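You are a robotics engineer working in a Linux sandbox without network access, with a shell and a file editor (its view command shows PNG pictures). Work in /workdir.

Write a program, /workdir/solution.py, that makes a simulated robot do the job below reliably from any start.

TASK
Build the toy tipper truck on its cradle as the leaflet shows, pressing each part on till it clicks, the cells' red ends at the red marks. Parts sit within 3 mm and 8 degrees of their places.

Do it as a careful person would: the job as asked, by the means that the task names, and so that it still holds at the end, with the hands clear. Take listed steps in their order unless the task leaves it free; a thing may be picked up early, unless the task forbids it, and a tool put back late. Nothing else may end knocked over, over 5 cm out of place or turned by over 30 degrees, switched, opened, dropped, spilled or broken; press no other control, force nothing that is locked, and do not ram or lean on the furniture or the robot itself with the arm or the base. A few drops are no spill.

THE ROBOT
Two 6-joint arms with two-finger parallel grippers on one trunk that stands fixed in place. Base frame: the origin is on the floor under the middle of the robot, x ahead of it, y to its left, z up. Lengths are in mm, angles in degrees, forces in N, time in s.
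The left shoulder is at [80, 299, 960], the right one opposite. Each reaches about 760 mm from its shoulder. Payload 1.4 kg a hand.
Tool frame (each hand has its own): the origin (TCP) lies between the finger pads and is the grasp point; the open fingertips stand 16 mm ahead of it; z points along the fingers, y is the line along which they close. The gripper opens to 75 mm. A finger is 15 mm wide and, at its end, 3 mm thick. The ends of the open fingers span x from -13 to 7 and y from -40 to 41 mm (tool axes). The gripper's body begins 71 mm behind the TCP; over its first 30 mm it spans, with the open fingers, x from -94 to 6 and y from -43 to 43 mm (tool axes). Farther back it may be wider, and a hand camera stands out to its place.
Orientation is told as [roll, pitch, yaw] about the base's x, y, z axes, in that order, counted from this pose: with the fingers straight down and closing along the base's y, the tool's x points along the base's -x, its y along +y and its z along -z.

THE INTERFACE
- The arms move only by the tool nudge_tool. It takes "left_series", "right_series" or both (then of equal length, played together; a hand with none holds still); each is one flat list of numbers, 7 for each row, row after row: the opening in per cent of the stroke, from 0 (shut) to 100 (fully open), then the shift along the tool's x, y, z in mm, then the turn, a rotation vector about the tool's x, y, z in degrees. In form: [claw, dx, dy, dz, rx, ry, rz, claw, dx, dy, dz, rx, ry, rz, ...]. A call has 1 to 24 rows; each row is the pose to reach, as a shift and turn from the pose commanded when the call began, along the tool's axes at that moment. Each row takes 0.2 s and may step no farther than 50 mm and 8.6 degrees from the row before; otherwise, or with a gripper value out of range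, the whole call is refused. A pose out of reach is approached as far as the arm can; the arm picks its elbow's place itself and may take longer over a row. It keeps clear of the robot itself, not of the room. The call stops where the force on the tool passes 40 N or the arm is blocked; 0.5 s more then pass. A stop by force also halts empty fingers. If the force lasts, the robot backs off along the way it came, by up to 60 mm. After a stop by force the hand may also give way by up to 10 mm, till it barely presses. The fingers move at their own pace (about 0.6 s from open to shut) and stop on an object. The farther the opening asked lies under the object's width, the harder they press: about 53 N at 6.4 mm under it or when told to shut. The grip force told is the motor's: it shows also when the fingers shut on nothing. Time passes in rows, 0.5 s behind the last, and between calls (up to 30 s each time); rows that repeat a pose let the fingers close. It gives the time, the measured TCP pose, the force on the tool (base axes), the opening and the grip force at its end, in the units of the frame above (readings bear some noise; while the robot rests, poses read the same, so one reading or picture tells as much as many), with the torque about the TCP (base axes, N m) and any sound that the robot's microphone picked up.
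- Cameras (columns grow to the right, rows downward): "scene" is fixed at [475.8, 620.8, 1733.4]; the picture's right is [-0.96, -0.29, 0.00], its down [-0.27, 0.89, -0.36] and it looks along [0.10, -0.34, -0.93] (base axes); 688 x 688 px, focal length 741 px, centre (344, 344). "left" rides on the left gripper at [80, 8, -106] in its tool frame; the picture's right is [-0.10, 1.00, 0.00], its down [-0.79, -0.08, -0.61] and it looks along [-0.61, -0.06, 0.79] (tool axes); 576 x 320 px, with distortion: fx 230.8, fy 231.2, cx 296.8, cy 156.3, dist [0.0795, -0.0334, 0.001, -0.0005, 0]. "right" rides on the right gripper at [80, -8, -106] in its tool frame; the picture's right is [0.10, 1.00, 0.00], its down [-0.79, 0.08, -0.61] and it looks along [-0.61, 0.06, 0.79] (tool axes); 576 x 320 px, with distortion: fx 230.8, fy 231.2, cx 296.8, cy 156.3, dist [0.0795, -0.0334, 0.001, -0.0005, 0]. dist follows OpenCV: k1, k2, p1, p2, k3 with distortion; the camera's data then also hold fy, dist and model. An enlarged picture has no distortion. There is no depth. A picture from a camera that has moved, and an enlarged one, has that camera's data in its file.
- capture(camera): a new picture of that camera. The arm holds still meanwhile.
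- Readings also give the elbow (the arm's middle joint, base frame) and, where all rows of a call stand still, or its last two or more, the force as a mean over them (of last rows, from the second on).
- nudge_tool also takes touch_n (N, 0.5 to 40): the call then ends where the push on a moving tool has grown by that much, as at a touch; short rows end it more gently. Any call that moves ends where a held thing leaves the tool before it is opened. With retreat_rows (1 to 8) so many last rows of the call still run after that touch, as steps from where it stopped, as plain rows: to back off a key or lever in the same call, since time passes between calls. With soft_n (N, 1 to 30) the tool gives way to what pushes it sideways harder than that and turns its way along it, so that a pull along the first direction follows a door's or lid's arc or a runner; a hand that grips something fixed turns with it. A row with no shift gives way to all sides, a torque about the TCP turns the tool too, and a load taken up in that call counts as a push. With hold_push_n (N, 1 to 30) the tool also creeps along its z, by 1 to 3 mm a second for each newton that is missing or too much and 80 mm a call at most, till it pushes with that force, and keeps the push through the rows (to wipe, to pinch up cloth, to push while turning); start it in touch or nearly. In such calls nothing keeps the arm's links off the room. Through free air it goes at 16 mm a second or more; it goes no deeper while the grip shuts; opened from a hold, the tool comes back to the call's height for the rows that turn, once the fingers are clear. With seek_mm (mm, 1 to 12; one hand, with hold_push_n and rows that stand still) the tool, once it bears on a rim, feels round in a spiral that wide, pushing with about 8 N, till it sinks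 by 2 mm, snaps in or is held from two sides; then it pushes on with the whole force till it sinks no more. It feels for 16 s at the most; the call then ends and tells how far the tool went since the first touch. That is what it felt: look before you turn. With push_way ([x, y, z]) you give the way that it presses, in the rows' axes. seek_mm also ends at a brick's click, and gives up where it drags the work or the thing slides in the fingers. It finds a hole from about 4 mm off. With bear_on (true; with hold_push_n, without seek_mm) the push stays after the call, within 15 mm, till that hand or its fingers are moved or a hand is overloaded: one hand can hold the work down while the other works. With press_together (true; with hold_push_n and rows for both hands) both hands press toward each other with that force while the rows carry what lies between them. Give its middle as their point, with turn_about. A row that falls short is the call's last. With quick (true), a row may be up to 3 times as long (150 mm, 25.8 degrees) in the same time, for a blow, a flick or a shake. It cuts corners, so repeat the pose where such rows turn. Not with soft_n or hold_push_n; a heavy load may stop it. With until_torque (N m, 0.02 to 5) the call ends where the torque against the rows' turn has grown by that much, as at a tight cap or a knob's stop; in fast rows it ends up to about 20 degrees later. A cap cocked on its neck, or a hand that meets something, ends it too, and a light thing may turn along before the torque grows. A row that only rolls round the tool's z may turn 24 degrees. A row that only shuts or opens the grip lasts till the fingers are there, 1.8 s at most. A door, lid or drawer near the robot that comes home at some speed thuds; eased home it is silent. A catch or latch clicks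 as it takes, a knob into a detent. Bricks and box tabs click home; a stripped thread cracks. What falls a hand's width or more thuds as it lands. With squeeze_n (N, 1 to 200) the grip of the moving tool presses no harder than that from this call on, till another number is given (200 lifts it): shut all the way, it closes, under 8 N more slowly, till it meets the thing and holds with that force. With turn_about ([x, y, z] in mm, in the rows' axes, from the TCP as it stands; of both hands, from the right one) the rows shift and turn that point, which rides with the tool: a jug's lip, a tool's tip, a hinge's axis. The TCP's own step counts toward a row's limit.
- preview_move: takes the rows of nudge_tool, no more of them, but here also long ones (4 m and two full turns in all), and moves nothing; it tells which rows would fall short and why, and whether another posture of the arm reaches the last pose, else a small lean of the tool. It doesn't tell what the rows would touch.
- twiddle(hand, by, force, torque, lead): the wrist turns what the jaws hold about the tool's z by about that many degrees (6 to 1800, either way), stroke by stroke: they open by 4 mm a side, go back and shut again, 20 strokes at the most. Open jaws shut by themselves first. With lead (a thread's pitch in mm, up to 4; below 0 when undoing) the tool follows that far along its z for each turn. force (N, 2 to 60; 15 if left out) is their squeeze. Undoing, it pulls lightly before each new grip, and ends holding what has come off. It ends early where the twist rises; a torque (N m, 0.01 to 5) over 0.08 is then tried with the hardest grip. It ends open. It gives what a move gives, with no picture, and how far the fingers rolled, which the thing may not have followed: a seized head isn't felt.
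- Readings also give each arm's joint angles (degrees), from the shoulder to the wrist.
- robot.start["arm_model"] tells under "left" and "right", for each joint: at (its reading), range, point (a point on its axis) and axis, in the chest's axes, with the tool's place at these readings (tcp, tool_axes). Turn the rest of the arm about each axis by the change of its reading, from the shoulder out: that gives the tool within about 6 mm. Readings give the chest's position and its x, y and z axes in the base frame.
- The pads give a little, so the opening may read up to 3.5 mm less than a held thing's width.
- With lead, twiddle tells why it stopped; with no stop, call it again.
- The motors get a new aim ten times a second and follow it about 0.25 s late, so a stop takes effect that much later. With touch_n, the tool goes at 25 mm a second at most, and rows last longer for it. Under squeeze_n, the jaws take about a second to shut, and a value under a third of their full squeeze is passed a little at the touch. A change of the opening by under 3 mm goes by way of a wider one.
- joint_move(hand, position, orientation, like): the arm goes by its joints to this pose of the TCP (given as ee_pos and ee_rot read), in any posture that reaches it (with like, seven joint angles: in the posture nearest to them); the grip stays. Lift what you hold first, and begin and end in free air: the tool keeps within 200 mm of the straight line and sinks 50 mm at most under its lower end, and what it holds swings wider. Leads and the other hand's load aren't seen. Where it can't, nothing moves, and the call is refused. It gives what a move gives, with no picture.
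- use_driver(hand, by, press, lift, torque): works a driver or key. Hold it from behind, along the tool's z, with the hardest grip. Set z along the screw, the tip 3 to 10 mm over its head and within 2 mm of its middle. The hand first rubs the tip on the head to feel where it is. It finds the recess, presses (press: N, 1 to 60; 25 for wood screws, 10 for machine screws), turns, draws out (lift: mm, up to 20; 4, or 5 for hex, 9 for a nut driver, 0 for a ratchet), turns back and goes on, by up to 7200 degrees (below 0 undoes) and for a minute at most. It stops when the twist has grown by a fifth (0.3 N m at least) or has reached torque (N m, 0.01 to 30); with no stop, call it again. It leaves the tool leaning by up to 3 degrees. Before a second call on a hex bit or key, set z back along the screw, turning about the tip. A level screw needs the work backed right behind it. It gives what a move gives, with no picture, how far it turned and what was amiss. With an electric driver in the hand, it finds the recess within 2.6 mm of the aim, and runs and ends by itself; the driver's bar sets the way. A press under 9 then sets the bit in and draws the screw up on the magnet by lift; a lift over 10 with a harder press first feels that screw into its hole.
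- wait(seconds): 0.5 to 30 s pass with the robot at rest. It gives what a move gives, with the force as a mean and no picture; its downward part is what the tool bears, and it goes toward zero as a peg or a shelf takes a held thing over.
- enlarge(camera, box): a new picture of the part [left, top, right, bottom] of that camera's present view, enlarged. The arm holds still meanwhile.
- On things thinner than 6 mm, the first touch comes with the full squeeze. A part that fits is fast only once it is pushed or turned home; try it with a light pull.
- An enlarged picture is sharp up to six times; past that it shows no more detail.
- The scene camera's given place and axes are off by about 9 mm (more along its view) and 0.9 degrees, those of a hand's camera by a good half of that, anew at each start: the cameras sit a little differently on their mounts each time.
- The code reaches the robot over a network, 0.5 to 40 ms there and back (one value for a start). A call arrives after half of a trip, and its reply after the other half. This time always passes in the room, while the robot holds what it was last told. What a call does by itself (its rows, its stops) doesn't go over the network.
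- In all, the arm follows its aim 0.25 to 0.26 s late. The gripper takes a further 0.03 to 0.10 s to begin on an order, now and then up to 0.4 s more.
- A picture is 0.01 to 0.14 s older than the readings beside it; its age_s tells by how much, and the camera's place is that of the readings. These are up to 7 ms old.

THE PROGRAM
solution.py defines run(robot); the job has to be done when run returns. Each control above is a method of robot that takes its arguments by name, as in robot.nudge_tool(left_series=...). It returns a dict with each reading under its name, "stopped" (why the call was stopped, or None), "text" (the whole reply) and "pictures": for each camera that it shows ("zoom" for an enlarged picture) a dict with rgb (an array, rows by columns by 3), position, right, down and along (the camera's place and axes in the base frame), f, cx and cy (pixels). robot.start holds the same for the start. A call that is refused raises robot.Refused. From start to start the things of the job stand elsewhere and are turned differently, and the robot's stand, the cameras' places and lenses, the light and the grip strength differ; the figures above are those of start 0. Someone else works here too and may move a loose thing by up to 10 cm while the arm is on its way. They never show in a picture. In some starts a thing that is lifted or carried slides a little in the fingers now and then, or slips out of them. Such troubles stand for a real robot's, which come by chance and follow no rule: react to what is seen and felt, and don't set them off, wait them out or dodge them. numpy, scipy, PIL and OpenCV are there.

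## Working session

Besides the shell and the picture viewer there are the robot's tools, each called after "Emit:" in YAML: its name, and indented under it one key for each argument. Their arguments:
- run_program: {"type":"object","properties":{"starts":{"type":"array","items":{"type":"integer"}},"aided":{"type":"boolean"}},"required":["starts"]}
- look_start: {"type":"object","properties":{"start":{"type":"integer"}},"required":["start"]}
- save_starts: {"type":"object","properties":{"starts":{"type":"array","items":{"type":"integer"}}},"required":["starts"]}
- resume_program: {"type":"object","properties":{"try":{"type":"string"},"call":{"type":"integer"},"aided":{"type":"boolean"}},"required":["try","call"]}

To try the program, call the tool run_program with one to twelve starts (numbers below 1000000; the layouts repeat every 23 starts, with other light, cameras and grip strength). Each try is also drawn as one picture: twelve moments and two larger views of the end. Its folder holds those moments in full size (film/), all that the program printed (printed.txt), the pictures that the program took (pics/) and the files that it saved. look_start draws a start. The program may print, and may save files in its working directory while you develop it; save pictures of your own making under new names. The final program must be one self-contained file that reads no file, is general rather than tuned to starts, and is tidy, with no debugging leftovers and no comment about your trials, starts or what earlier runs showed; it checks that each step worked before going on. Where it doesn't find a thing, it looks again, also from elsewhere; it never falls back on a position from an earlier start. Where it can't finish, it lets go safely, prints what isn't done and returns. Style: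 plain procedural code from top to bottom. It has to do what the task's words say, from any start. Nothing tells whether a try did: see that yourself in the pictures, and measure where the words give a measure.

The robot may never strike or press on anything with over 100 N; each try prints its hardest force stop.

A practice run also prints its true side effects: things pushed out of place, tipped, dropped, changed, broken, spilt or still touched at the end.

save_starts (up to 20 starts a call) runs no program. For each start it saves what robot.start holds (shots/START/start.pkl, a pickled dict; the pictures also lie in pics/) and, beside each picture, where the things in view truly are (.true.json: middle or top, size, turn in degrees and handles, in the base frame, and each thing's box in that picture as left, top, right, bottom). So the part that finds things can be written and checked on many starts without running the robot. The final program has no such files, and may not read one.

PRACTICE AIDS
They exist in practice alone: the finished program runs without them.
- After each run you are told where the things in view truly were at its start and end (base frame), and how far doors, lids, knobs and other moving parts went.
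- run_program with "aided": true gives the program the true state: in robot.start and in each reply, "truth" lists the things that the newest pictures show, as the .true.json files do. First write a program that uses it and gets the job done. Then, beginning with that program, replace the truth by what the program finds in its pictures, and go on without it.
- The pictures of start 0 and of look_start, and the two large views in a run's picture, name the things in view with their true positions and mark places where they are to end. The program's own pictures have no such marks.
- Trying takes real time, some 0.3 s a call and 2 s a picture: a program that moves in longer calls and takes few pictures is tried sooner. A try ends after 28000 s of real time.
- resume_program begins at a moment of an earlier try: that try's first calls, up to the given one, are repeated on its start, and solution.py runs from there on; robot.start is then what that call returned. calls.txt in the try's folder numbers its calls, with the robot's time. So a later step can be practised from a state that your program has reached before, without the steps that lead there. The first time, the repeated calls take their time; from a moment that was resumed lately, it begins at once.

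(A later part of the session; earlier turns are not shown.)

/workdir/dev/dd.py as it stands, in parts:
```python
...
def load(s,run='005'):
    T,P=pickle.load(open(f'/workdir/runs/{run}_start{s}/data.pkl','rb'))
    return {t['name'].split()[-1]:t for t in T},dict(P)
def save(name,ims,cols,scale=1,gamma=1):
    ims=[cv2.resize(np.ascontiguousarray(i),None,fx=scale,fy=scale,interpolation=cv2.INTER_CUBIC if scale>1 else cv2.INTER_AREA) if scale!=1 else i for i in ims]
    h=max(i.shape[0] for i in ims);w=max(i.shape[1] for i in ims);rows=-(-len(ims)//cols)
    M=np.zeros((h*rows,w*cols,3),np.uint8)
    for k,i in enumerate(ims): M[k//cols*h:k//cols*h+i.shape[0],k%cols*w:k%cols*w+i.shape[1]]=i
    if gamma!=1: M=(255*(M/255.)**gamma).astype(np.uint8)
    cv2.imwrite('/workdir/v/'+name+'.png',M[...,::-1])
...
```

Emit:
run_program:
  starts: [0,1,2,10]

```text
start 0: the program ran to its end; ended at 81 s after 104 calls; force stops 0; side effects: none; picture: runs/006_start0/film.png
truly, at the start (base frame, mm): truck chassis middle [546.0, 263.0, 765.0], turned -135.0 degrees; drive gearbox middle [512.0, 330.0, 759.0], turned -40.0 degrees; front axle middle [423.0, 254.0, 755.0], turned -51.0 degrees; truck wheel middle [439.0, 73.0, 776.0], turned -135.0 degrees; truck wheel middle [382.0, 17.0, 776.0], turned -135.0 degrees; truck wheel middle [482.0, 30.0, 776.0], turned -135.0 degrees; truck wheel middle [425.0, -26.0, 776.0], turned -135.0 degrees; pen cell middle [365.0, 169.0, 761.0], turned -135.0 degrees; pen cell middle [393.0, 142.0, 761.0], turned -135.0 degrees; battery cover middle [600.0, 417.0, 758.0], turned -133.0 degrees; truck cab middle [681.0, 368.0, 776.0], turned -128.0 degrees; roof beacon middle [770.0, 439.0, 756.0], turned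 -136.0 degrees; tipper bed middle [786.0, 354.0, 769.0], turned -135.0 degrees
truly, at the end (base frame, mm): truck chassis middle [546.0, 263.0, 765.0], turned -135.0 degrees; drive gearbox middle [512.0, 330.0, 759.0], turned -40.0 degrees; front axle middle [423.0, 254.0, 755.0], turned -51.0 degrees; truck wheel middle [439.0, 73.0, 776.0], turned -135.0 degrees; truck wheel middle [382.0, 17.0, 776.0], turned -135.0 degrees; truck wheel middle [482.0, 30.0, 776.0], turned -135.0 degrees; truck wheel middle [425.0, -26.0, 776.0], turned -135.0 degrees; pen cell middle [365.0, 169.0, 761.0], turned -135.0 degrees; pen cell middle [393.0, 142.0, 761.0], turned -135.0 degrees; battery cover middle [600.0, 417.0, 758.0], turned -133.0 degrees; truck cab middle [681.0, 368.0, 776.0], turned -128.0 degrees; roof beacon middle [770.0, 439.0, 756.0], turned -136.0 degrees; tipper bed middle [786.0, 354.0, 769.0], turned -135.0 degrees; truck leaflet middle [748.0, 79.0, 881.0], turned -136.0 degrees; toy motor middle [788.0, -67.0, 758.0], turned -151.0 degrees; toy motor middle [750.0, -111.0, 758.0], turned 32.0 degrees

start 1: the program ran to its end; ended at 79 s after 104 calls; force stops 0; side effects: none; picture: runs/006_start1/film.png
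truly, at the start (base frame, mm): truck chassis middle [530.0, 240.0, 765.0], turned -133.0 degrees; drive gearbox middle [504.0, 343.0, 759.0], turned -53.0 degrees; front axle middle [421.0, 239.0, 755.0], turned -37.0 degrees; truck wheel middle [439.0, 73.0, 776.0], turned -135.0 degrees; truck wheel middle [382.0, 17.0, 776.0], turned -135.0 degrees; truck wheel middle [482.0, 30.0, 776.0], turned -135.0 degrees; truck wheel middle [425.0, -26.0, 776.0], turned -135.0 degrees; pen cell middle [361.0, 164.0, 761.0], turned -135.0 degrees; pen cell middle [393.0, 142.0, 761.0], turned -135.0 degrees; battery cover middle [556.0, 410.0, 758.0], turned -126.0 degrees; truck cab middle [684.0, 372.0, 776.0], turned -135.0 degrees; roof beacon middle [760.0, 420.0, 756.0], turned -170.0 degrees; tipper bed middle [755.0, 322.0, 769.0], turned -133.0 degrees
truly, at the end (base frame, mm): truck chassis middle [530.0, 240.0, 765.0], turned -133.0 degrees; drive gearbox middle [504.0, 343.0, 759.0], turned -53.0 degrees; front axle middle [421.0, 239.0, 755.0], turned -37.0 degrees; truck wheel middle [439.0, 73.0, 776.0], turned -135.0 degrees; truck wheel middle [382.0, 17.0, 776.0], turned -135.0 degrees; truck wheel middle [482.0, 30.0, 776.0], turned -135.0 degrees; truck wheel middle [425.0, -26.0, 776.0], turned -135.0 degrees; pen cell middle [361.0, 164.0, 761.0], turned -135.0 degrees; pen cell middle [393.0, 142.0, 761.0], turned -135.0 degrees; battery cover middle [556.0, 410.0, 758.0], turned -126.0 degrees; truck cab middle [684.0, 372.0, 776.0], turned -135.0 degrees; roof beacon middle [760.0, 420.0, 756.0], turned -170.0 degrees; tipper bed middle [755.0, 322.0, 769.0], turned -133.0 degrees; truck leaflet middle [718.0, 49.0, 881.0], turned -134.0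 degrees; toy motor middle [717.0, -170.0, 758.0], turned -43.0 degrees; toy motor middle [849.0, -146.0, 788.0], turned 155.0 degrees

start 2: the program ran to its end; ended at 80 s after 104 calls; force stops 0; side effects: none; picture: runs/006_start2/film.png
truly, at the start (base frame, mm): truck chassis middle [528.0, 233.0, 765.0], turned -138.0 degrees; drive gearbox middle [488.0, 343.0, 759.0], turned -34.0 degrees; front axle middle [428.0, 238.0, 755.0], turned -48.0 degrees; truck wheel middle [439.0, 73.0, 776.0], turned -135.0 degrees; truck wheel middle [382.0, 17.0, 776.0], turned -135.0 degrees; truck wheel middle [482.0, 30.0, 776.0], turned -135.0 degrees; truck wheel middle [425.0, -26.0, 776.0], turned -135.0 degrees; pen cell middle [365.0, 169.0, 761.0], turned -135.0 degrees; pen cell middle [393.0, 142.0, 761.0], turned -135.0 degrees; battery cover middle [621.0, 419.0, 758.0], turned -137.0 degrees; truck cab middle [683.0, 355.0, 776.0], turned -133.0 degrees; roof beacon middle [686.0, 442.0, 756.0], turned -161.0 degrees; tipper bed middle [781.0, 325.0, 769.0], turned -135.0 degrees
truly, at the end (base frame, mm): truck chassis middle [528.0, 233.0, 765.0], turned -138.0 degrees; drive gearbox middle [488.0, 343.0, 759.0], turned -34.0 degrees; front axle middle [428.0, 238.0, 755.0], turned -48.0 degrees; truck wheel middle [439.0, 73.0, 776.0], turned -135.0 degrees; truck wheel middle [382.0, 17.0, 776.0], turned -135.0 degrees; truck wheel middle [482.0, 30.0, 776.0], turned -135.0 degrees; truck wheel middle [425.0, -26.0, 776.0], turned -135.0 degrees; pen cell middle [365.0, 169.0, 761.0], turned -135.0 degrees; pen cell middle [393.0, 142.0, 761.0], turned -135.0 degrees; battery cover middle [621.0, 419.0, 758.0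], turned -137.0 degrees; truck cab middle [683.0, 355.0, 776.0], turned -133.0 degrees; roof beacon middle [686.0, 442.0, 756.0], turned -161.0 degrees; tipper bed middle [781.0, 325.0, 769.0], turned -135.0 degrees; truck leaflet middle [723.0, 58.0, 881.0], turned -133.0 degrees; toy motor middle [725.0, -206.0, 758.0], turned 77.0 degrees; toy motor middle [769.0, -203.0, 758.0], turned 2.0 degrees

start 10: the program ran to its end; ended at 79 s after 104 calls; force stops 0; side effects: none; picture: runs/006_start10/film.png
truly, at the start (base frame, mm): truck chassis middle [547.0, 250.0, 765.0], turned -134.0 degrees; drive gearbox middle [493.0, 334.0, 759.0], turned -35.0 degrees; front axle middle [412.0, 257.0, 755.0], turned -60.0 degrees; truck wheel middle [439.0, 73.0, 776.0], turned -135.0 degrees; truck wheel middle [382.0, 17.0, 776.0], turned -135.0 degrees; truck wheel middle [482.0, 30.0, 776.0], turned -135.0 degrees; truck wheel middle [425.0, -26.0, 776.0], turned -135.0 degrees; pen cell middle [365.0, 169.0, 761.0], turned -135.0 degrees; pen cell middle [393.0, 142.0, 761.0], turned -135.0 degrees; battery cover middle [630.0, 446.0, 758.0], turned -140.0 degrees; truck cab middle [674.0, 365.0, 776.0], turned -138.0 degrees; roof beacon middle [738.0, 422.0, 756.0], turned -107.0 degrees; tipper bed middle [759.0, 314.0, 769.0], turned -141.0 degrees
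truly, at the end (base frame, mm): truck chassis middle [547.0, 250.0, 765.0], turned -134.0 degrees; drive gearbox middle [493.0, 334.0, 759.0], turned -35.0 degrees; front axle middle [412.0, 257.0, 755.0], turned -60.0 degrees; truck wheel middle [439.0, 73.0, 776.0], turned -135.0 degrees; truck wheel middle [382.0, 17.0, 776.0], turned -135.0 degrees; truck wheel middle [482.0, 30.0, 776.0], turned -135.0 degrees; truck wheel middle [425.0, -26.0, 776.0], turned -135.0 degrees; pen cell middle [365.0, 169.0, 761.0], turned -135.0 degrees; pen cell middle [393.0, 142.0, 761.0], turned -135.0 degrees; battery cover middle [630.0, 446.0, 758.0], turned -140.0 degrees; truck cab middle [674.0, 365.0, 776.0], turned -138.0 degrees; roof beacon middle [738.0, 422.0, 756.0], turned -107.0 degrees; tipper bed middle [759.0, 314.0, 769.0], turned -141.0 degrees; truck leaflet middle [715.0, 50.0, 881.0], turned -137.0 degrees
```

```bash
cd /workdir/dev; python3 -c "
from dd import *
log,st=pickle.load(open('/workdir/runs/006_start1/data.pkl','rb'))
save('a',[l[1]['pictures']['zoom']['rgb'] for l in log if l[0] in('f100','f0','fz60','fz0')],2,1.3,0.55)
"
```

```text
(no output)
```

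View /workdir/v/a.png

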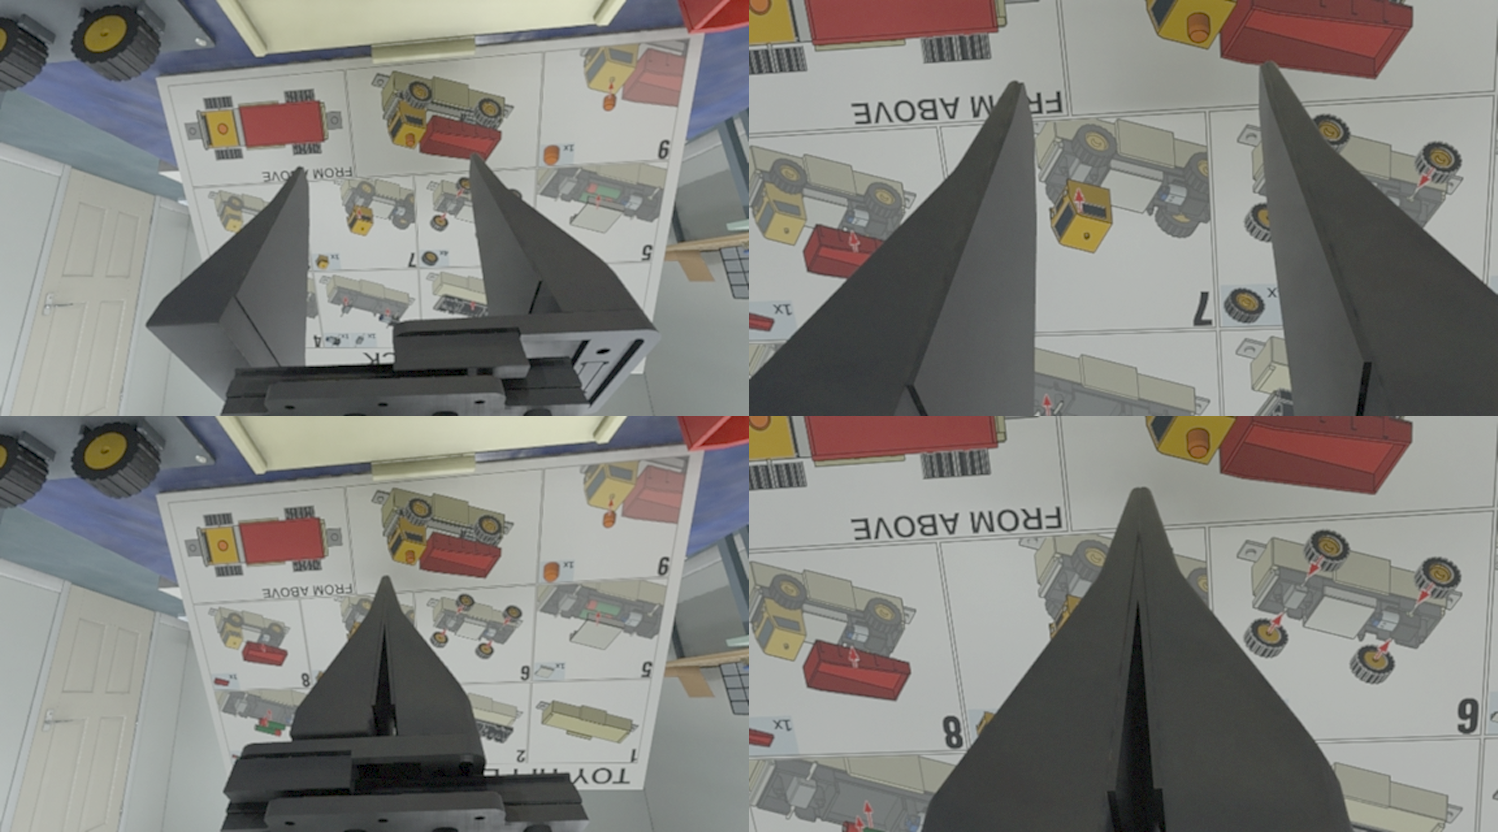

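```bash
cd /workdir && ls -la . dev runs && cat dev/geo.py && cat dev/pm.py
```

```text
.:
total 44
drwxr-xr-x  8 agent agent 4096 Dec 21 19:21 .
drwxr-xr-x 22 root  root  4096 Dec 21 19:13 ..
drwxr-xr-x  2 agent agent 4096 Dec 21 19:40 dev
-rw-r--r--  1 agent agent  523 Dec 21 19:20 mont.py
drwxr-xr-x  2 agent agent 4096 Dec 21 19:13 pics
drwxr-xr-x 15 agent agent 4096 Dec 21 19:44 runs
drwxr-xr-x 14 agent agent 4096 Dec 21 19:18 shots
-rw-r--r--  1 agent agent 4605 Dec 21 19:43 solution.py
drwxr-xr-x  3 agent agent 4096 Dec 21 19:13 start0
drwxr-xr-x  2 agent agent 4096 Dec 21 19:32 v

dev:
total 108
drwxr-xr-x 2 agent agent  4096 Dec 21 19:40 .
drwxr-xr-x 8 agent agent  4096 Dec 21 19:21 ..
-rw-r--r-- 1 agent agent  1501 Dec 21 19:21 base0.py
-rw-r--r-- 1 agent agent  2142 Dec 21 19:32 cal0.py
-rw-r--r-- 1 agent agent  1298 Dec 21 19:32 cams0.pkl
-rw-r--r-- 1 agent agent  2270 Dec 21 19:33 dd.py
-rw-r--r-- 1 agent agent 12218 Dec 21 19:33 geo.py
-rw-r--r-- 1 agent agent 31076 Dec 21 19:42 j.pkl
-rw-r--r-- 1 agent agent  1395 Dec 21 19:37 j0.py
-rw-r--r-- 1 agent agent  4019 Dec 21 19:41 j1.py
-rw-r--r-- 1 agent agent   363 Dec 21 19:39 j2.py
-rw-r--r-- 1 agent agent  1589 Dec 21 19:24 kin0.py
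-rw-r--r-- 1 agent agent   658 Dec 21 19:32 o1.py
-rw-r--r-- 1 agent agent   524 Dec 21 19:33 o2.py
-rw-r--r-- 1 agent agent  1476 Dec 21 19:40 o3.py
-rw-r--r-- 1 agent agent  4525 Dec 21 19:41 pm.py
-rw-r--r-- 1 agent agent  1386 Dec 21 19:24 t1.py

runs:
total 60
drwxr-xr-x 15 agent agent 4096 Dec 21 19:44 .
drwxr-xr-x  8 agent agent 4096 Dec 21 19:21 ..
drwxr-xr-x  4 agent agent 4096 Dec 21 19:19 002_start0
drwxr-xr-x  4 agent agent 4096 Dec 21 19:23 003_start0
drwxr-xr-x  4 agent agent 4096 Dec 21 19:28 004_start0
drwxr-xr-x  4 agent agent 4096 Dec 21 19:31 005_start0
drwxr-xr-x  4 agent agent 4096 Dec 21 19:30 005_start1
drwxr-xr-x  4 agent agent 4096 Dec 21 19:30 005_start10
drwxr-xr-x  4 agent agent 4096 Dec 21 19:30 005_start11
drwxr-xr-x  4 agent agent 4096 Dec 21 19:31 005_start2
drwxr-xr-x  4 agent agent 4096 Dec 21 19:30 005_start6
drwxr-xr-x  4 agent agent 4096 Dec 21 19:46 006_start0
drwxr-xr-x  4 agent agent 4096 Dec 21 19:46 006_start1
drwxr-xr-x  4 agent agent 4096 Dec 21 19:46 006_start10
drwxr-xr-x  4 agent agent 4096 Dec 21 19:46 006_start2
import cv2
import numpy as np
from scipy.spatial import ConvexHull, cKDTree
from scipy.spatial.transform import Rotation

# ---------------------------------------------------------------- poses (4 x 4 matrices, mm and degrees)


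def shift(x=0.0, y=0.0, z=0.0):
    pose = np.eye(4)
    pose[:3, 3] = x, y, z
    return pose


def turn(x=0.0, y=0.0, z=0.0):
    pose = np.eye(4)
    pose[:3, :3] = Rotation.from_euler("xyz", [x, y, z], degrees=True).as_matrix()
    return pose


def inv(pose):
    return np.linalg.inv(pose)


def apply(pose, points):
    return np.asarray(points, float) @ pose[:3, :3].T + pose[:3, 3]


def from_six(six):
    """Pose from a shift and a rotation vector in degrees."""
    pose = shift(*six[:3])
    pose[:3, :3] = Rotation.from_rotvec(np.array(six[3:], float), degrees=True).as_matrix()
    return pose


def to_six(pose):
    return np.r_[pose[:3, 3], Rotation.from_matrix(pose[:3, :3]).as_rotvec(degrees=True)]


def heading(pose):
    return np.degrees(np.arctan2(pose[1, 0], pose[0, 0]))


def wrap(angle, period=360):
    return (angle + period / 2) % period - period / 2


# ---------------------------------------------------------------- shapes: lists of convex solids


def box(x0, x1, y0, y1, z0, z1, bevel=0.0):
    cuts = bevel * (1 - np.eye(3)) if bevel else np.zeros((1, 3))
    return np.array([(x, y, z) for a, b, c in cuts for x in (x0 + a, x1 - a)
                     for y in (y0 + b, y1 - b) for z in (z0 + c, z1 - c)], float)


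def prism(axis, a0, a1, outline):
    """An outline in the two other coordinates, drawn out along an axis."""
    return np.array([np.insert(np.array(p, float), axis, a) for a in (a0, a1) for p in outline])


def round_bar(axis, centre, *rings):
    """A solid of revolution; each ring is (place along the axis, radius)."""
    angles = np.arange(20) * np.pi / 10
    circle = np.c_[np.cos(angles), np.sin(angles)] * 1.008
    return np.vstack([np.insert(centre + r * circle, axis, a, 1) for a, r in rings])


def mirrored(*solids):
    return list(solids) + [s * [1, -1, 1] for s in solids]


def shape(solids):
    """Edges with the normals of their two faces, and the bounding planes of each solid."""
    ends, normals, planes, first = [], [], [], 0
    for points in solids:
        hull = ConvexHull(points)
        for face, neighbours in enumerate(hull.neighbors):
            for corner, other in enumerate(neighbours):
                pair = hull.equations[[face, other], :3]
                if face < other and pair[0] @ pair[1] < 0.9999:
                    ends.append(np.delete(hull.simplices[face], corner) + first)
                    normals.append(pair)
        planes.append(np.unique(hull.equations.round(4), axis=0))
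        first += len(points)
    return dict(solids=solids, corners=np.vstack(solids), ends=np.array(ends),
                normals=np.array(normals), planes=planes)


def edge_points(form, eye, spacing):
    """Points on the creases and silhouettes that face the eye: edge numbers and shares of their length."""
    a, b = form["corners"][form["ends"].T]
    front = np.einsum("eki,ei->ek", form["normals"], eye - a) > 0
    crease = np.einsum("ei,ei->e", form["normals"][:, 0], form["normals"][:, 1]) < 0.9
    shown = np.flatnonzero((front[:, 0] != front[:, 1]) | (crease & front[:, 0]))
    span = np.linalg.norm(np.cross(b - a, eye - a), axis=1) / np.linalg.norm(eye - (a + b) / 2, axis=1) ** 2
    count = np.minimum(np.rint(span[shown] / spacing), 200).astype(int)
    edges = np.repeat(shown, count)
    order = np.arange(len(edges)) - np.repeat(np.cumsum(count) - count, count)
    return edges, (order + 0.5) / np.repeat(count, count)


def hidden(points, eye, form):
    """Which points a shape hides from the eye, all in the shape's frame."""
    result = np.zeros(len(points), bool)
    rays = eye - points
    for planes in form["planes"]:
        depth = points @ planes[:, :3].T + planes[:, 3] + 0.08
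        rate = rays @ planes[:, :3].T
        cross = -depth / np.where(abs(rate) < 1e-9, 1e-9, rate)
        enter = np.where(rate <= -1e-9, cross, 0).max(1)
        leave = np.where(rate > -1e-9, cross, 1).min(1)
        result |= np.maximum(enter, 0) < np.minimum(leave, 1)
    return result


# ---------------------------------------------------------------- fitting shapes to pictures

BINS = 12


def find_edges(rgb):
    """Sub-pixel edge points of a picture and the angles of their normals."""
    image = cv2.GaussianBlur(rgb.astype(np.float32), (0, 0), 1.0)
    gx, gy = (cv2.Sobel(image, -1, dx, 1 - dx) / 8 for dx in (1, 0))
    xx, xy, yy = (cv2.GaussianBlur(m.mean(2), (0, 0), 0.6) for m in (gx * gx, gx * gy, gy * gy))
    angle = np.arctan2(2 * xy, xx - yy) / 2
    strength = np.sqrt(np.hypot(xx - yy, 2 * xy))
    floor = np.maximum(2.2 * np.median(strength), 0.5 + 0.007 * image.mean(2))
    rows, cols = np.indices(strength.shape, np.float32)
    nx, ny = np.cos(angle), np.sin(angle)
    ahead, behind = (cv2.remap(strength, cols + s * nx, rows + s * ny, cv2.INTER_LINEAR) for s in (1, -1))
    ridge = (strength > floor) & (strength > ahead) & (strength >= behind)
    ridge[:2] = ridge[-2:] = ridge[:, :2] = ridge[:, -2:] = False
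    off = (ahead - behind)[ridge] / (2 * (2 * strength - ahead - behind)[ridge])
    places = np.c_[cols[ridge] + off * nx[ridge], rows[ridge] + off * ny[ridge]] + 0.5
    return places, angle[ridge], (strength / floor)[ridge]


def make_view(picture):
    places, angles, strengths = find_edges(picture["rgb"])
    pose = shift(*picture["position"])
    pose[:3, :3] = Rotation.from_matrix(np.c_[picture["right"], picture["down"], picture["along"]]).as_matrix()
    return dict(rgb=picture["rgb"], f=picture["f"], centre=np.array([picture["cx"], picture["cy"]]), pose=pose,
                places=places, angles=angles, strengths=strengths, blockers=[], maps={},
                tree=cKDTree(np.c_[places, 4 * np.cos(2 * angles), 4 * np.sin(2 * angles)]))


def project(view, points):
    local = apply(inv(view["pose"]), points)
    return view["centre"] + view["f"] * local[..., :2] / np.maximum(local[..., 2:], 1)


def edge_map(view, width):
    """For each direction, how much nearer each pixel is to such an edge than its surroundings are."""
    if width not in view["maps"]:
        layers = []
        for k in range(BINS):
            near = abs(wrap(view["angles"] - k * np.pi / BINS, np.pi)) < 0.27
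            layer = 0
            for least in (1, 3):
                free = np.ones(view["rgb"].shape[:2], np.uint8)
                cols, rows = view["places"][near & (view["strengths"] > least)].astype(int).T
                free[rows, cols] = 0
                distance = np.minimum(cv2.distanceTransform(free, cv2.DIST_L2, 3), 99)
                layer = layer + np.exp(-0.5 * (distance / width) ** 2) / 2
            layer -= 0.7 * cv2.blur(layer, (int(8 * width) + 9,) * 2)
            layer[[0, -1]] = layer[:, [0, -1]] = 0
            layers.append(layer)
        view["maps"][width] = np.array(layers)
    return view["maps"][width]


def visible_edges(form, pose, view, gap=4):
    """Points about gap pixels apart on the edges that a view shows, and their directions (shape's frame)."""
    eye = apply(inv(pose), view["pose"][:3, 3])
    edges, share = edge_points(form, eye, gap / view["f"])
    a, b = form["corners"][form["ends"][edges].T]
    points = a + (b - a) * share[:, None]
    pixels = project(view, apply(pose, points))
    keep = np.flatnonzero(((pixels > 3) & (pixels < np.array(view["rgb"].shape[1::-1]) - 3)).all(1))
    for other, place in [(form, pose)] + view["blockers"]:
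        into = inv(place) @ pose
        keep = keep[~hidden(apply(into, points[keep]), apply(into, eye), other)]
    along = (b - a)[keep]
    return points[keep], along / np.linalg.norm(along, axis=1)[:, None], (edges[keep], share[keep])


def image_edges(view, pose, points, along):
    """Pixels of edge points and the unit normals of their edges in the picture."""
    pixels = project(view, apply(pose, points))
    tangent = project(view, apply(pose, points + 0.1 * along)) - pixels
    return pixels, tangent[:, ::-1] * [-1, 1] / (np.linalg.norm(tangent, axis=1)[:, None] + 1e-9)


def nearest_edges(view, pixels, normals):
    """Distance along each normal to the nearest like edge of the picture, and how far off that edge is."""
    angles = np.arctan2(normals[:, 1], normals[:, 0])
    apart, index = view["tree"].query(np.c_[pixels, 4 * np.cos(2 * angles), 4 * np.sin(2 * angles)])
    return np.einsum("ni,ni->n", view["places"][index] - pixels, normals), apart


def pixel_rates(view, place, state, points):
    pixels = project(view, apply(place(state), points))
    return np.stack([(project(view, apply(place(state + 0.01 * e), points)) - pixels) / 0.01
                     for e in np.eye(len(state))], -1)


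def search(form, place, state, views, rng):
    """The best states of a swarm that narrows down on maps of the pictures' edges."""
    seen = []
    for view in views:
        points, along, _ = visible_edges(form, place(state), view)
        some = rng.permutation(len(points))[:350]
        pixels, normals = image_edges(view, place(state), points[some], along[some])
        bins = np.rint(np.arctan2(normals[:, 1], normals[:, 0]) * BINS / np.pi).astype(int) % BINS
        seen.append((view, pixels, pixel_rates(view, place, state, points[some]), bins))
    rates = np.vstack([s[2] for s in seen]).reshape(-1, len(state))
    if len(rates) < 20:
        return []
    sensitivity = rates.T @ rates / len(rates)
    swarm = rng.normal(size=(4000, len(state))) * 1.2 - state
    for width in (8, 5, 3, 2, 1.3):
        score = -1.5 * ((swarm + state) ** 2).sum(1)
        for view, pixels, rate, bins in seen:
            layers = edge_map(view, width)
            cols, rows = ((pixels[:, k] + swarm @ rate[:, k].T).astype(int).clip(0, layers.shape[2 - k] - 1)
                          for k in (0, 1))
            score += layers[bins, rows, cols].sum(1)
        best = swarm[np.argsort(-score)[:120]]
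        spread = np.linalg.cholesky(np.linalg.inv(sensitivity / (0.5 * width) ** 2 + 4 * np.eye(len(state))))
        swarm = np.vstack([best, np.repeat(best, 15, 0) + rng.normal(size=(1800, len(state))) @ spread.T])
    chosen = []
    for candidate in best:
        if all((candidate - c) @ sensitivity @ (candidate - c) > 4 for c in chosen):
            chosen.append(candidate)
    return [state + c for c in chosen[:3]]


def refine(form, place, state, views):
    """Least squares on the distances to the pictures' edges: the state and the share of edges found."""
    for widths in ((2.5, 2, 1.5, 1.2), (1.2, 1, 0.8, 0.8, 0.8)):
        seen = [(view, *visible_edges(form, place(state), view)[:2]) for view in views]
        for width in widths:
            matrix, pull, found = np.eye(len(state)), -state, []
            for view, points, along in seen:
                pixels, normals = image_edges(view, place(state), points, along)
                miss, apart = nearest_edges(view, pixels, normals)
                rates = np.einsum("ni,nik->nk", normals, pixel_rates(view, place, state, points))
                weight = (apart < 2 + 2 * width) / (1 + (miss / width) ** 2) ** 2
                matrix += (rates.T * weight) @ rates
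                pull = pull + rates.T @ (weight * miss)
                found.append(weight * (apart < 2.5))
            state = state + np.linalg.solve(matrix, pull)
    found = np.concatenate(found)
    return state, (found.sum() - 0.2 * state @ state) / max(len(found), 30)


def fit(form, pose, views, spread, pivot=None, wide=True):
    """Fit a shape to pictures. spread: how far it may be off along and about the pivot's axes."""
    pivot = pose if pivot is None else pivot
    axes = np.diag(np.array(spread, float))[:, np.array(spread) > 0]
    rest = inv(pivot) @ pose

    def place(state):
        return pivot @ from_six(axes @ state) @ rest

    starts = [np.zeros(axes.shape[1])]
    if wide:
        starts += search(form, place, starts[0], views, np.random.default_rng(0))
    state, share = max((refine(form, place, s, views) for s in starts), key=lambda result: result[1])
    return place(state), share
from geo import *
class PD(dict):
    __getattr__=dict.__getitem__
P0=PD(
 cl=96,cw=25,ch=40,cb=1.2,el0=91,el1=96,elw=20,elh=46,elc=2,sl=30,sw1=31,sw0=27,slh=46,tb=118,tbw=11,tbh=2,
 rx0=152,rx1=320,ry0=-72,ry1=58,rh=4,px0=136,px1=212,py0=-181,py1=-98,ph=4,
 lx0=-209,lx1=211,ly=77,lz=1,lty=226,ltz=258,ty=-247,
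 L=90,W=26,wi=23,fl=2.5,wh=16,wl=11,xr=-62,xf=59,sg=2,sc=1.5,sb=7,m0=-43,m1=41,ew=87,eh=16,bx=96,bw=29,bz0=8,bz1=16,
 p1=-81,p2=-23,p2y=19,p3=45,p4=78,pr=4,gr=2,prh=28,pfh=17,grh=34,gfh=23,b0=-18.5,b1=-16,b2=36,b3=38.5,bwy=19,bh=20,cy=10.5,rm=7,cx0=-11,cx1=31,cbw=4,cbh=6,kx0=1,kx1=19,
 gx0=-11,gx1=11,gw=12,gh=23,gb=1,gf=25,gfw=10,gfh2=2.5,mx=37,mc=32,mz=13,mr=10,mf=7.5,rl=40,rz=7.5,rr=1.5,
 ax=8,aw=15,ah=14,ab=1,arl=40,arz=7.5,
 vl=29,vw=27,vh=19.5,vs=9,vi=24.5,vt=22,vt0=20,vt1=22,
 k0=-23,k1=23,kw=26,kz=6,kh=50,kx=15,km=32,ki=23.5,kp=-5,kpr=2.5,kph=56,w0=-19,w1=16,w2=11,wz0=34,wz1=47,ksx=-17,
 dl=60,dw=28,di=25,dz=6,df=9,dh0=28,dh1=42,dk=45,dr=-62,dfi=57,dri=-58,
 nr=8,nr2=6.5,nh=17,nm=13,
 wr=22,ww=8,hr=11.5,hh=2.8,er=7,el=25,eb=13)
def fixed(p):
    cr=[box(-p.cl,p.cl,-p.cw,p.cw,-2,p.ch,p.cb)]
    for s in(1,-1):
        cr.append(prism(1,-p.elw,p.elw,[(p.el0,p.ch),(p.el0,p.elh-3),(p.el0+p.elc,p.elh),(p.el1,p.elh),(p.el1,p.ch)])*[s,1,1])
        cr.append(box(p.cl,p.tb,-p.tbw,p.tbw,0,p.tbh)*[s,1,1])
    cr+=mirrored(box(-p.sl,p.sl,p.cw-1,p.sw1,0,p.ch),prism(0,-p.sl,p.sl,[(p.sw0,p.ch),(p.sw0,p.slh-3),(p.sw0+p.elc,p.slh),(p.sw1,p.slh),(p.sw1,p.ch)]))
    cr[0][:,2]=np.maximum(cr[0][:,2],0)
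    cr+=[box(p.rx0,p.rx1,p.ry0,p.ry1,0,p.rh,1),box(p.px0,p.px1,p.py0,p.py1,0,p.ph,1)]
    cr.append(prism(0,p.lx0,p.lx1,[(p.ly,p.lz),(p.lty,p.ltz),(p.lty+1.7,p.ltz-1),(p.ly+1.7,p.lz-1)]))
    return cr
def chassis(p):
    def wall(a,b,ca,cb): return prism(1,p.wi,p.W,[(a,p.fl),(a,p.wh-4.5*ca-.01),(a+p.sc*ca+.01,p.wh),(b-p.sc*cb-.01,p.wh),(b,p.wh-4.5*cb-.01),(b,p.fl)])
    s=[box(-p.L,p.L,-p.W,p.W,0,p.fl),box(-p.L,-p.ew,-p.wi,p.wi,p.fl,p.eh),box(p.ew,p.L,-p.wi,p.wi,p.fl,p.eh),box(p.L,p.bx,-p.bw,p.bw,p.bz0,p.bz1,1)]
    s+=mirrored(wall(-p.L,p.xr-p.sg,0,1),wall(p.xr+p.sg,p.m0,1,0),wall(p.m1,p.xf-p.sg,0,1),wall(p.xf+p.sg,p.L,1,0),box(p.m0,p.m1,p.wi,p.W,p.fl,p.wl),
       box(p.xr-p.sg,p.xr+p.sg,p.wi,p.W,p.fl,p.sb),box(p.xf-p.sg,p.xf+p.sg,p.wi,p.W,p.fl,p.sb),box(p.cx0,p.cx1,p.cy-p.cbw,p.cy+p.cbw,p.fl,p.cbh))
    for x,y,h,g in((p.p1,0,p.prh,p.grh),(p.p2,p.p2y,p.prh,p.grh),(p.p2,-p.p2y,p.prh,p.grh),(p.p3,0,p.pfh,p.gfh),(p.p4,0,p.pfh,p.gfh)):
        s+=[round_bar(2,(x,y),(p.fl,p.pr),(h,p.pr)),round_bar(2,(x,y),(h,p.gr),(g-1,p.gr),(g,p.gr-1))]
    s+=[box(p.b0,p.b1,-p.bwy,p.bwy,p.fl,p.bh),box(p.b2,p.b3,-p.bwy,p.bwy,p.fl,p.bh)]
    s+=[box(p.b0-.3,p.b1+.3,p.cy-p.rm,p.cy+p.rm,p.bh,p.bh+.3),box(p.b2-.3,p.b3+.3,-p.cy-p.rm,-p.cy+p.rm,p.bh,p.bh+.3)]
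    for x,y in((p.kx0,p.cy),(p.kx1,-p.cy)): s+=[box(x-3.5,x+3.5,y-.6,y+.6,p.cbh,p.cbh+.2),box(x-.6,x+.6,y-3.5,y+3.5,p.cbh,p.cbh+.2)]
    return s
def gearbox(p):
    def mot(a,b):
        m=round_bar(0,(0,p.mz),(a,p.mr),(b,p.mr));m[:,2]=m[:,2].clip(p.mz-p.mf,p.mz+p.mf);return m
    return [box(p.gx0,p.gx1,-p.gw,p.gw,0,p.gh,p.gb),box(p.gx1,p.gf,-p.gfw,p.gfw,0,p.gfh2),round_bar(1,(0,p.rz),(-p.gw-.4,4),(p.gw+.4,4)),mot(p.gx1,p.mc),mot(p.mc,p.mx),round_bar(1,(0,p.rz),(-p.rl,p.rr),(p.rl,p.rr))]
def axle(p): return [box(-p.ax,p.ax,-p.aw,p.aw,0,p.ah,p.ab),round_bar(1,(0,p.arz),(-p.arl,p.rr),(p.arl,p.rr))]
def cover(p): return [box(-p.vl,p.vl,-p.vw,p.vw,p.vh-2,p.vh)]+mirrored(box(-p.vl,p.vl,p.vi,p.vw,p.vs,p.vh-2),box(-p.vt,p.vt,p.vt0,p.vt1,0,p.vh-2))
def cab(p):
    return [prism(1,-p.kw,p.kw,[(p.k0,p.kz),(p.k0,p.kh),(p.kx,p.kh),(p.k1,p.km),(p.k1,p.kz)]),round_bar(2,(p.kp,0),(p.kh,p.kpr),(p.kph-1,p.kpr),(p.kph,p.kpr-1)),round_bar(2,(p.ksx,0),(0,4),(p.kz,4))]+mirrored(box(p.k0,p.k1,p.ki,p.kw,0,p.kz),prism(1,p.kw,p.kw+.2,[(p.w0,p.wz0),(p.w0,p.wz1),(p.w2,p.wz1),(p.w1,p.wz0)]))
def bed(p):
    return [box(-p.dl,p.dl,-p.dw,p.dw,p.dz,p.df),box(p.dfi,p.dl,-p.di,p.di,p.df,p.dh1),box(p.dr,p.dri,-p.di,p.di,p.df,p.dh0)]+mirrored(prism(1,p.di,p.dw,[(-p.dl,p.df),(-p.dl,p.dh0),(p.dk,p.dh1),(p.dl,p.dh1),(p.dl,p.df)]))
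def beacon(p): return [round_bar(2,(0,0),(0,p.nr),(p.nm,p.nr),(p.nh,p.nr2))]
def wheel(p): return [round_bar(1,(0,0),(-p.ww,p.wr),(p.ww,p.wr)),round_bar(1,(0,0),(-p.ww-.1,p.hr),(p.ww+.1,p.hr))]
def cell(p): return [round_bar(0,(0,0),(-p.el,p.er),(p.eb,p.er)),round_bar(0,(0,0),(p.eb,p.er),(p.el,p.er))]
M=dict(fixed=fixed,chassis=chassis,gearbox=gearbox,axle=axle,cover=cover,cab=cab,bed=bed,beacon=beacon,wheel=wheel,cell=cell)
```

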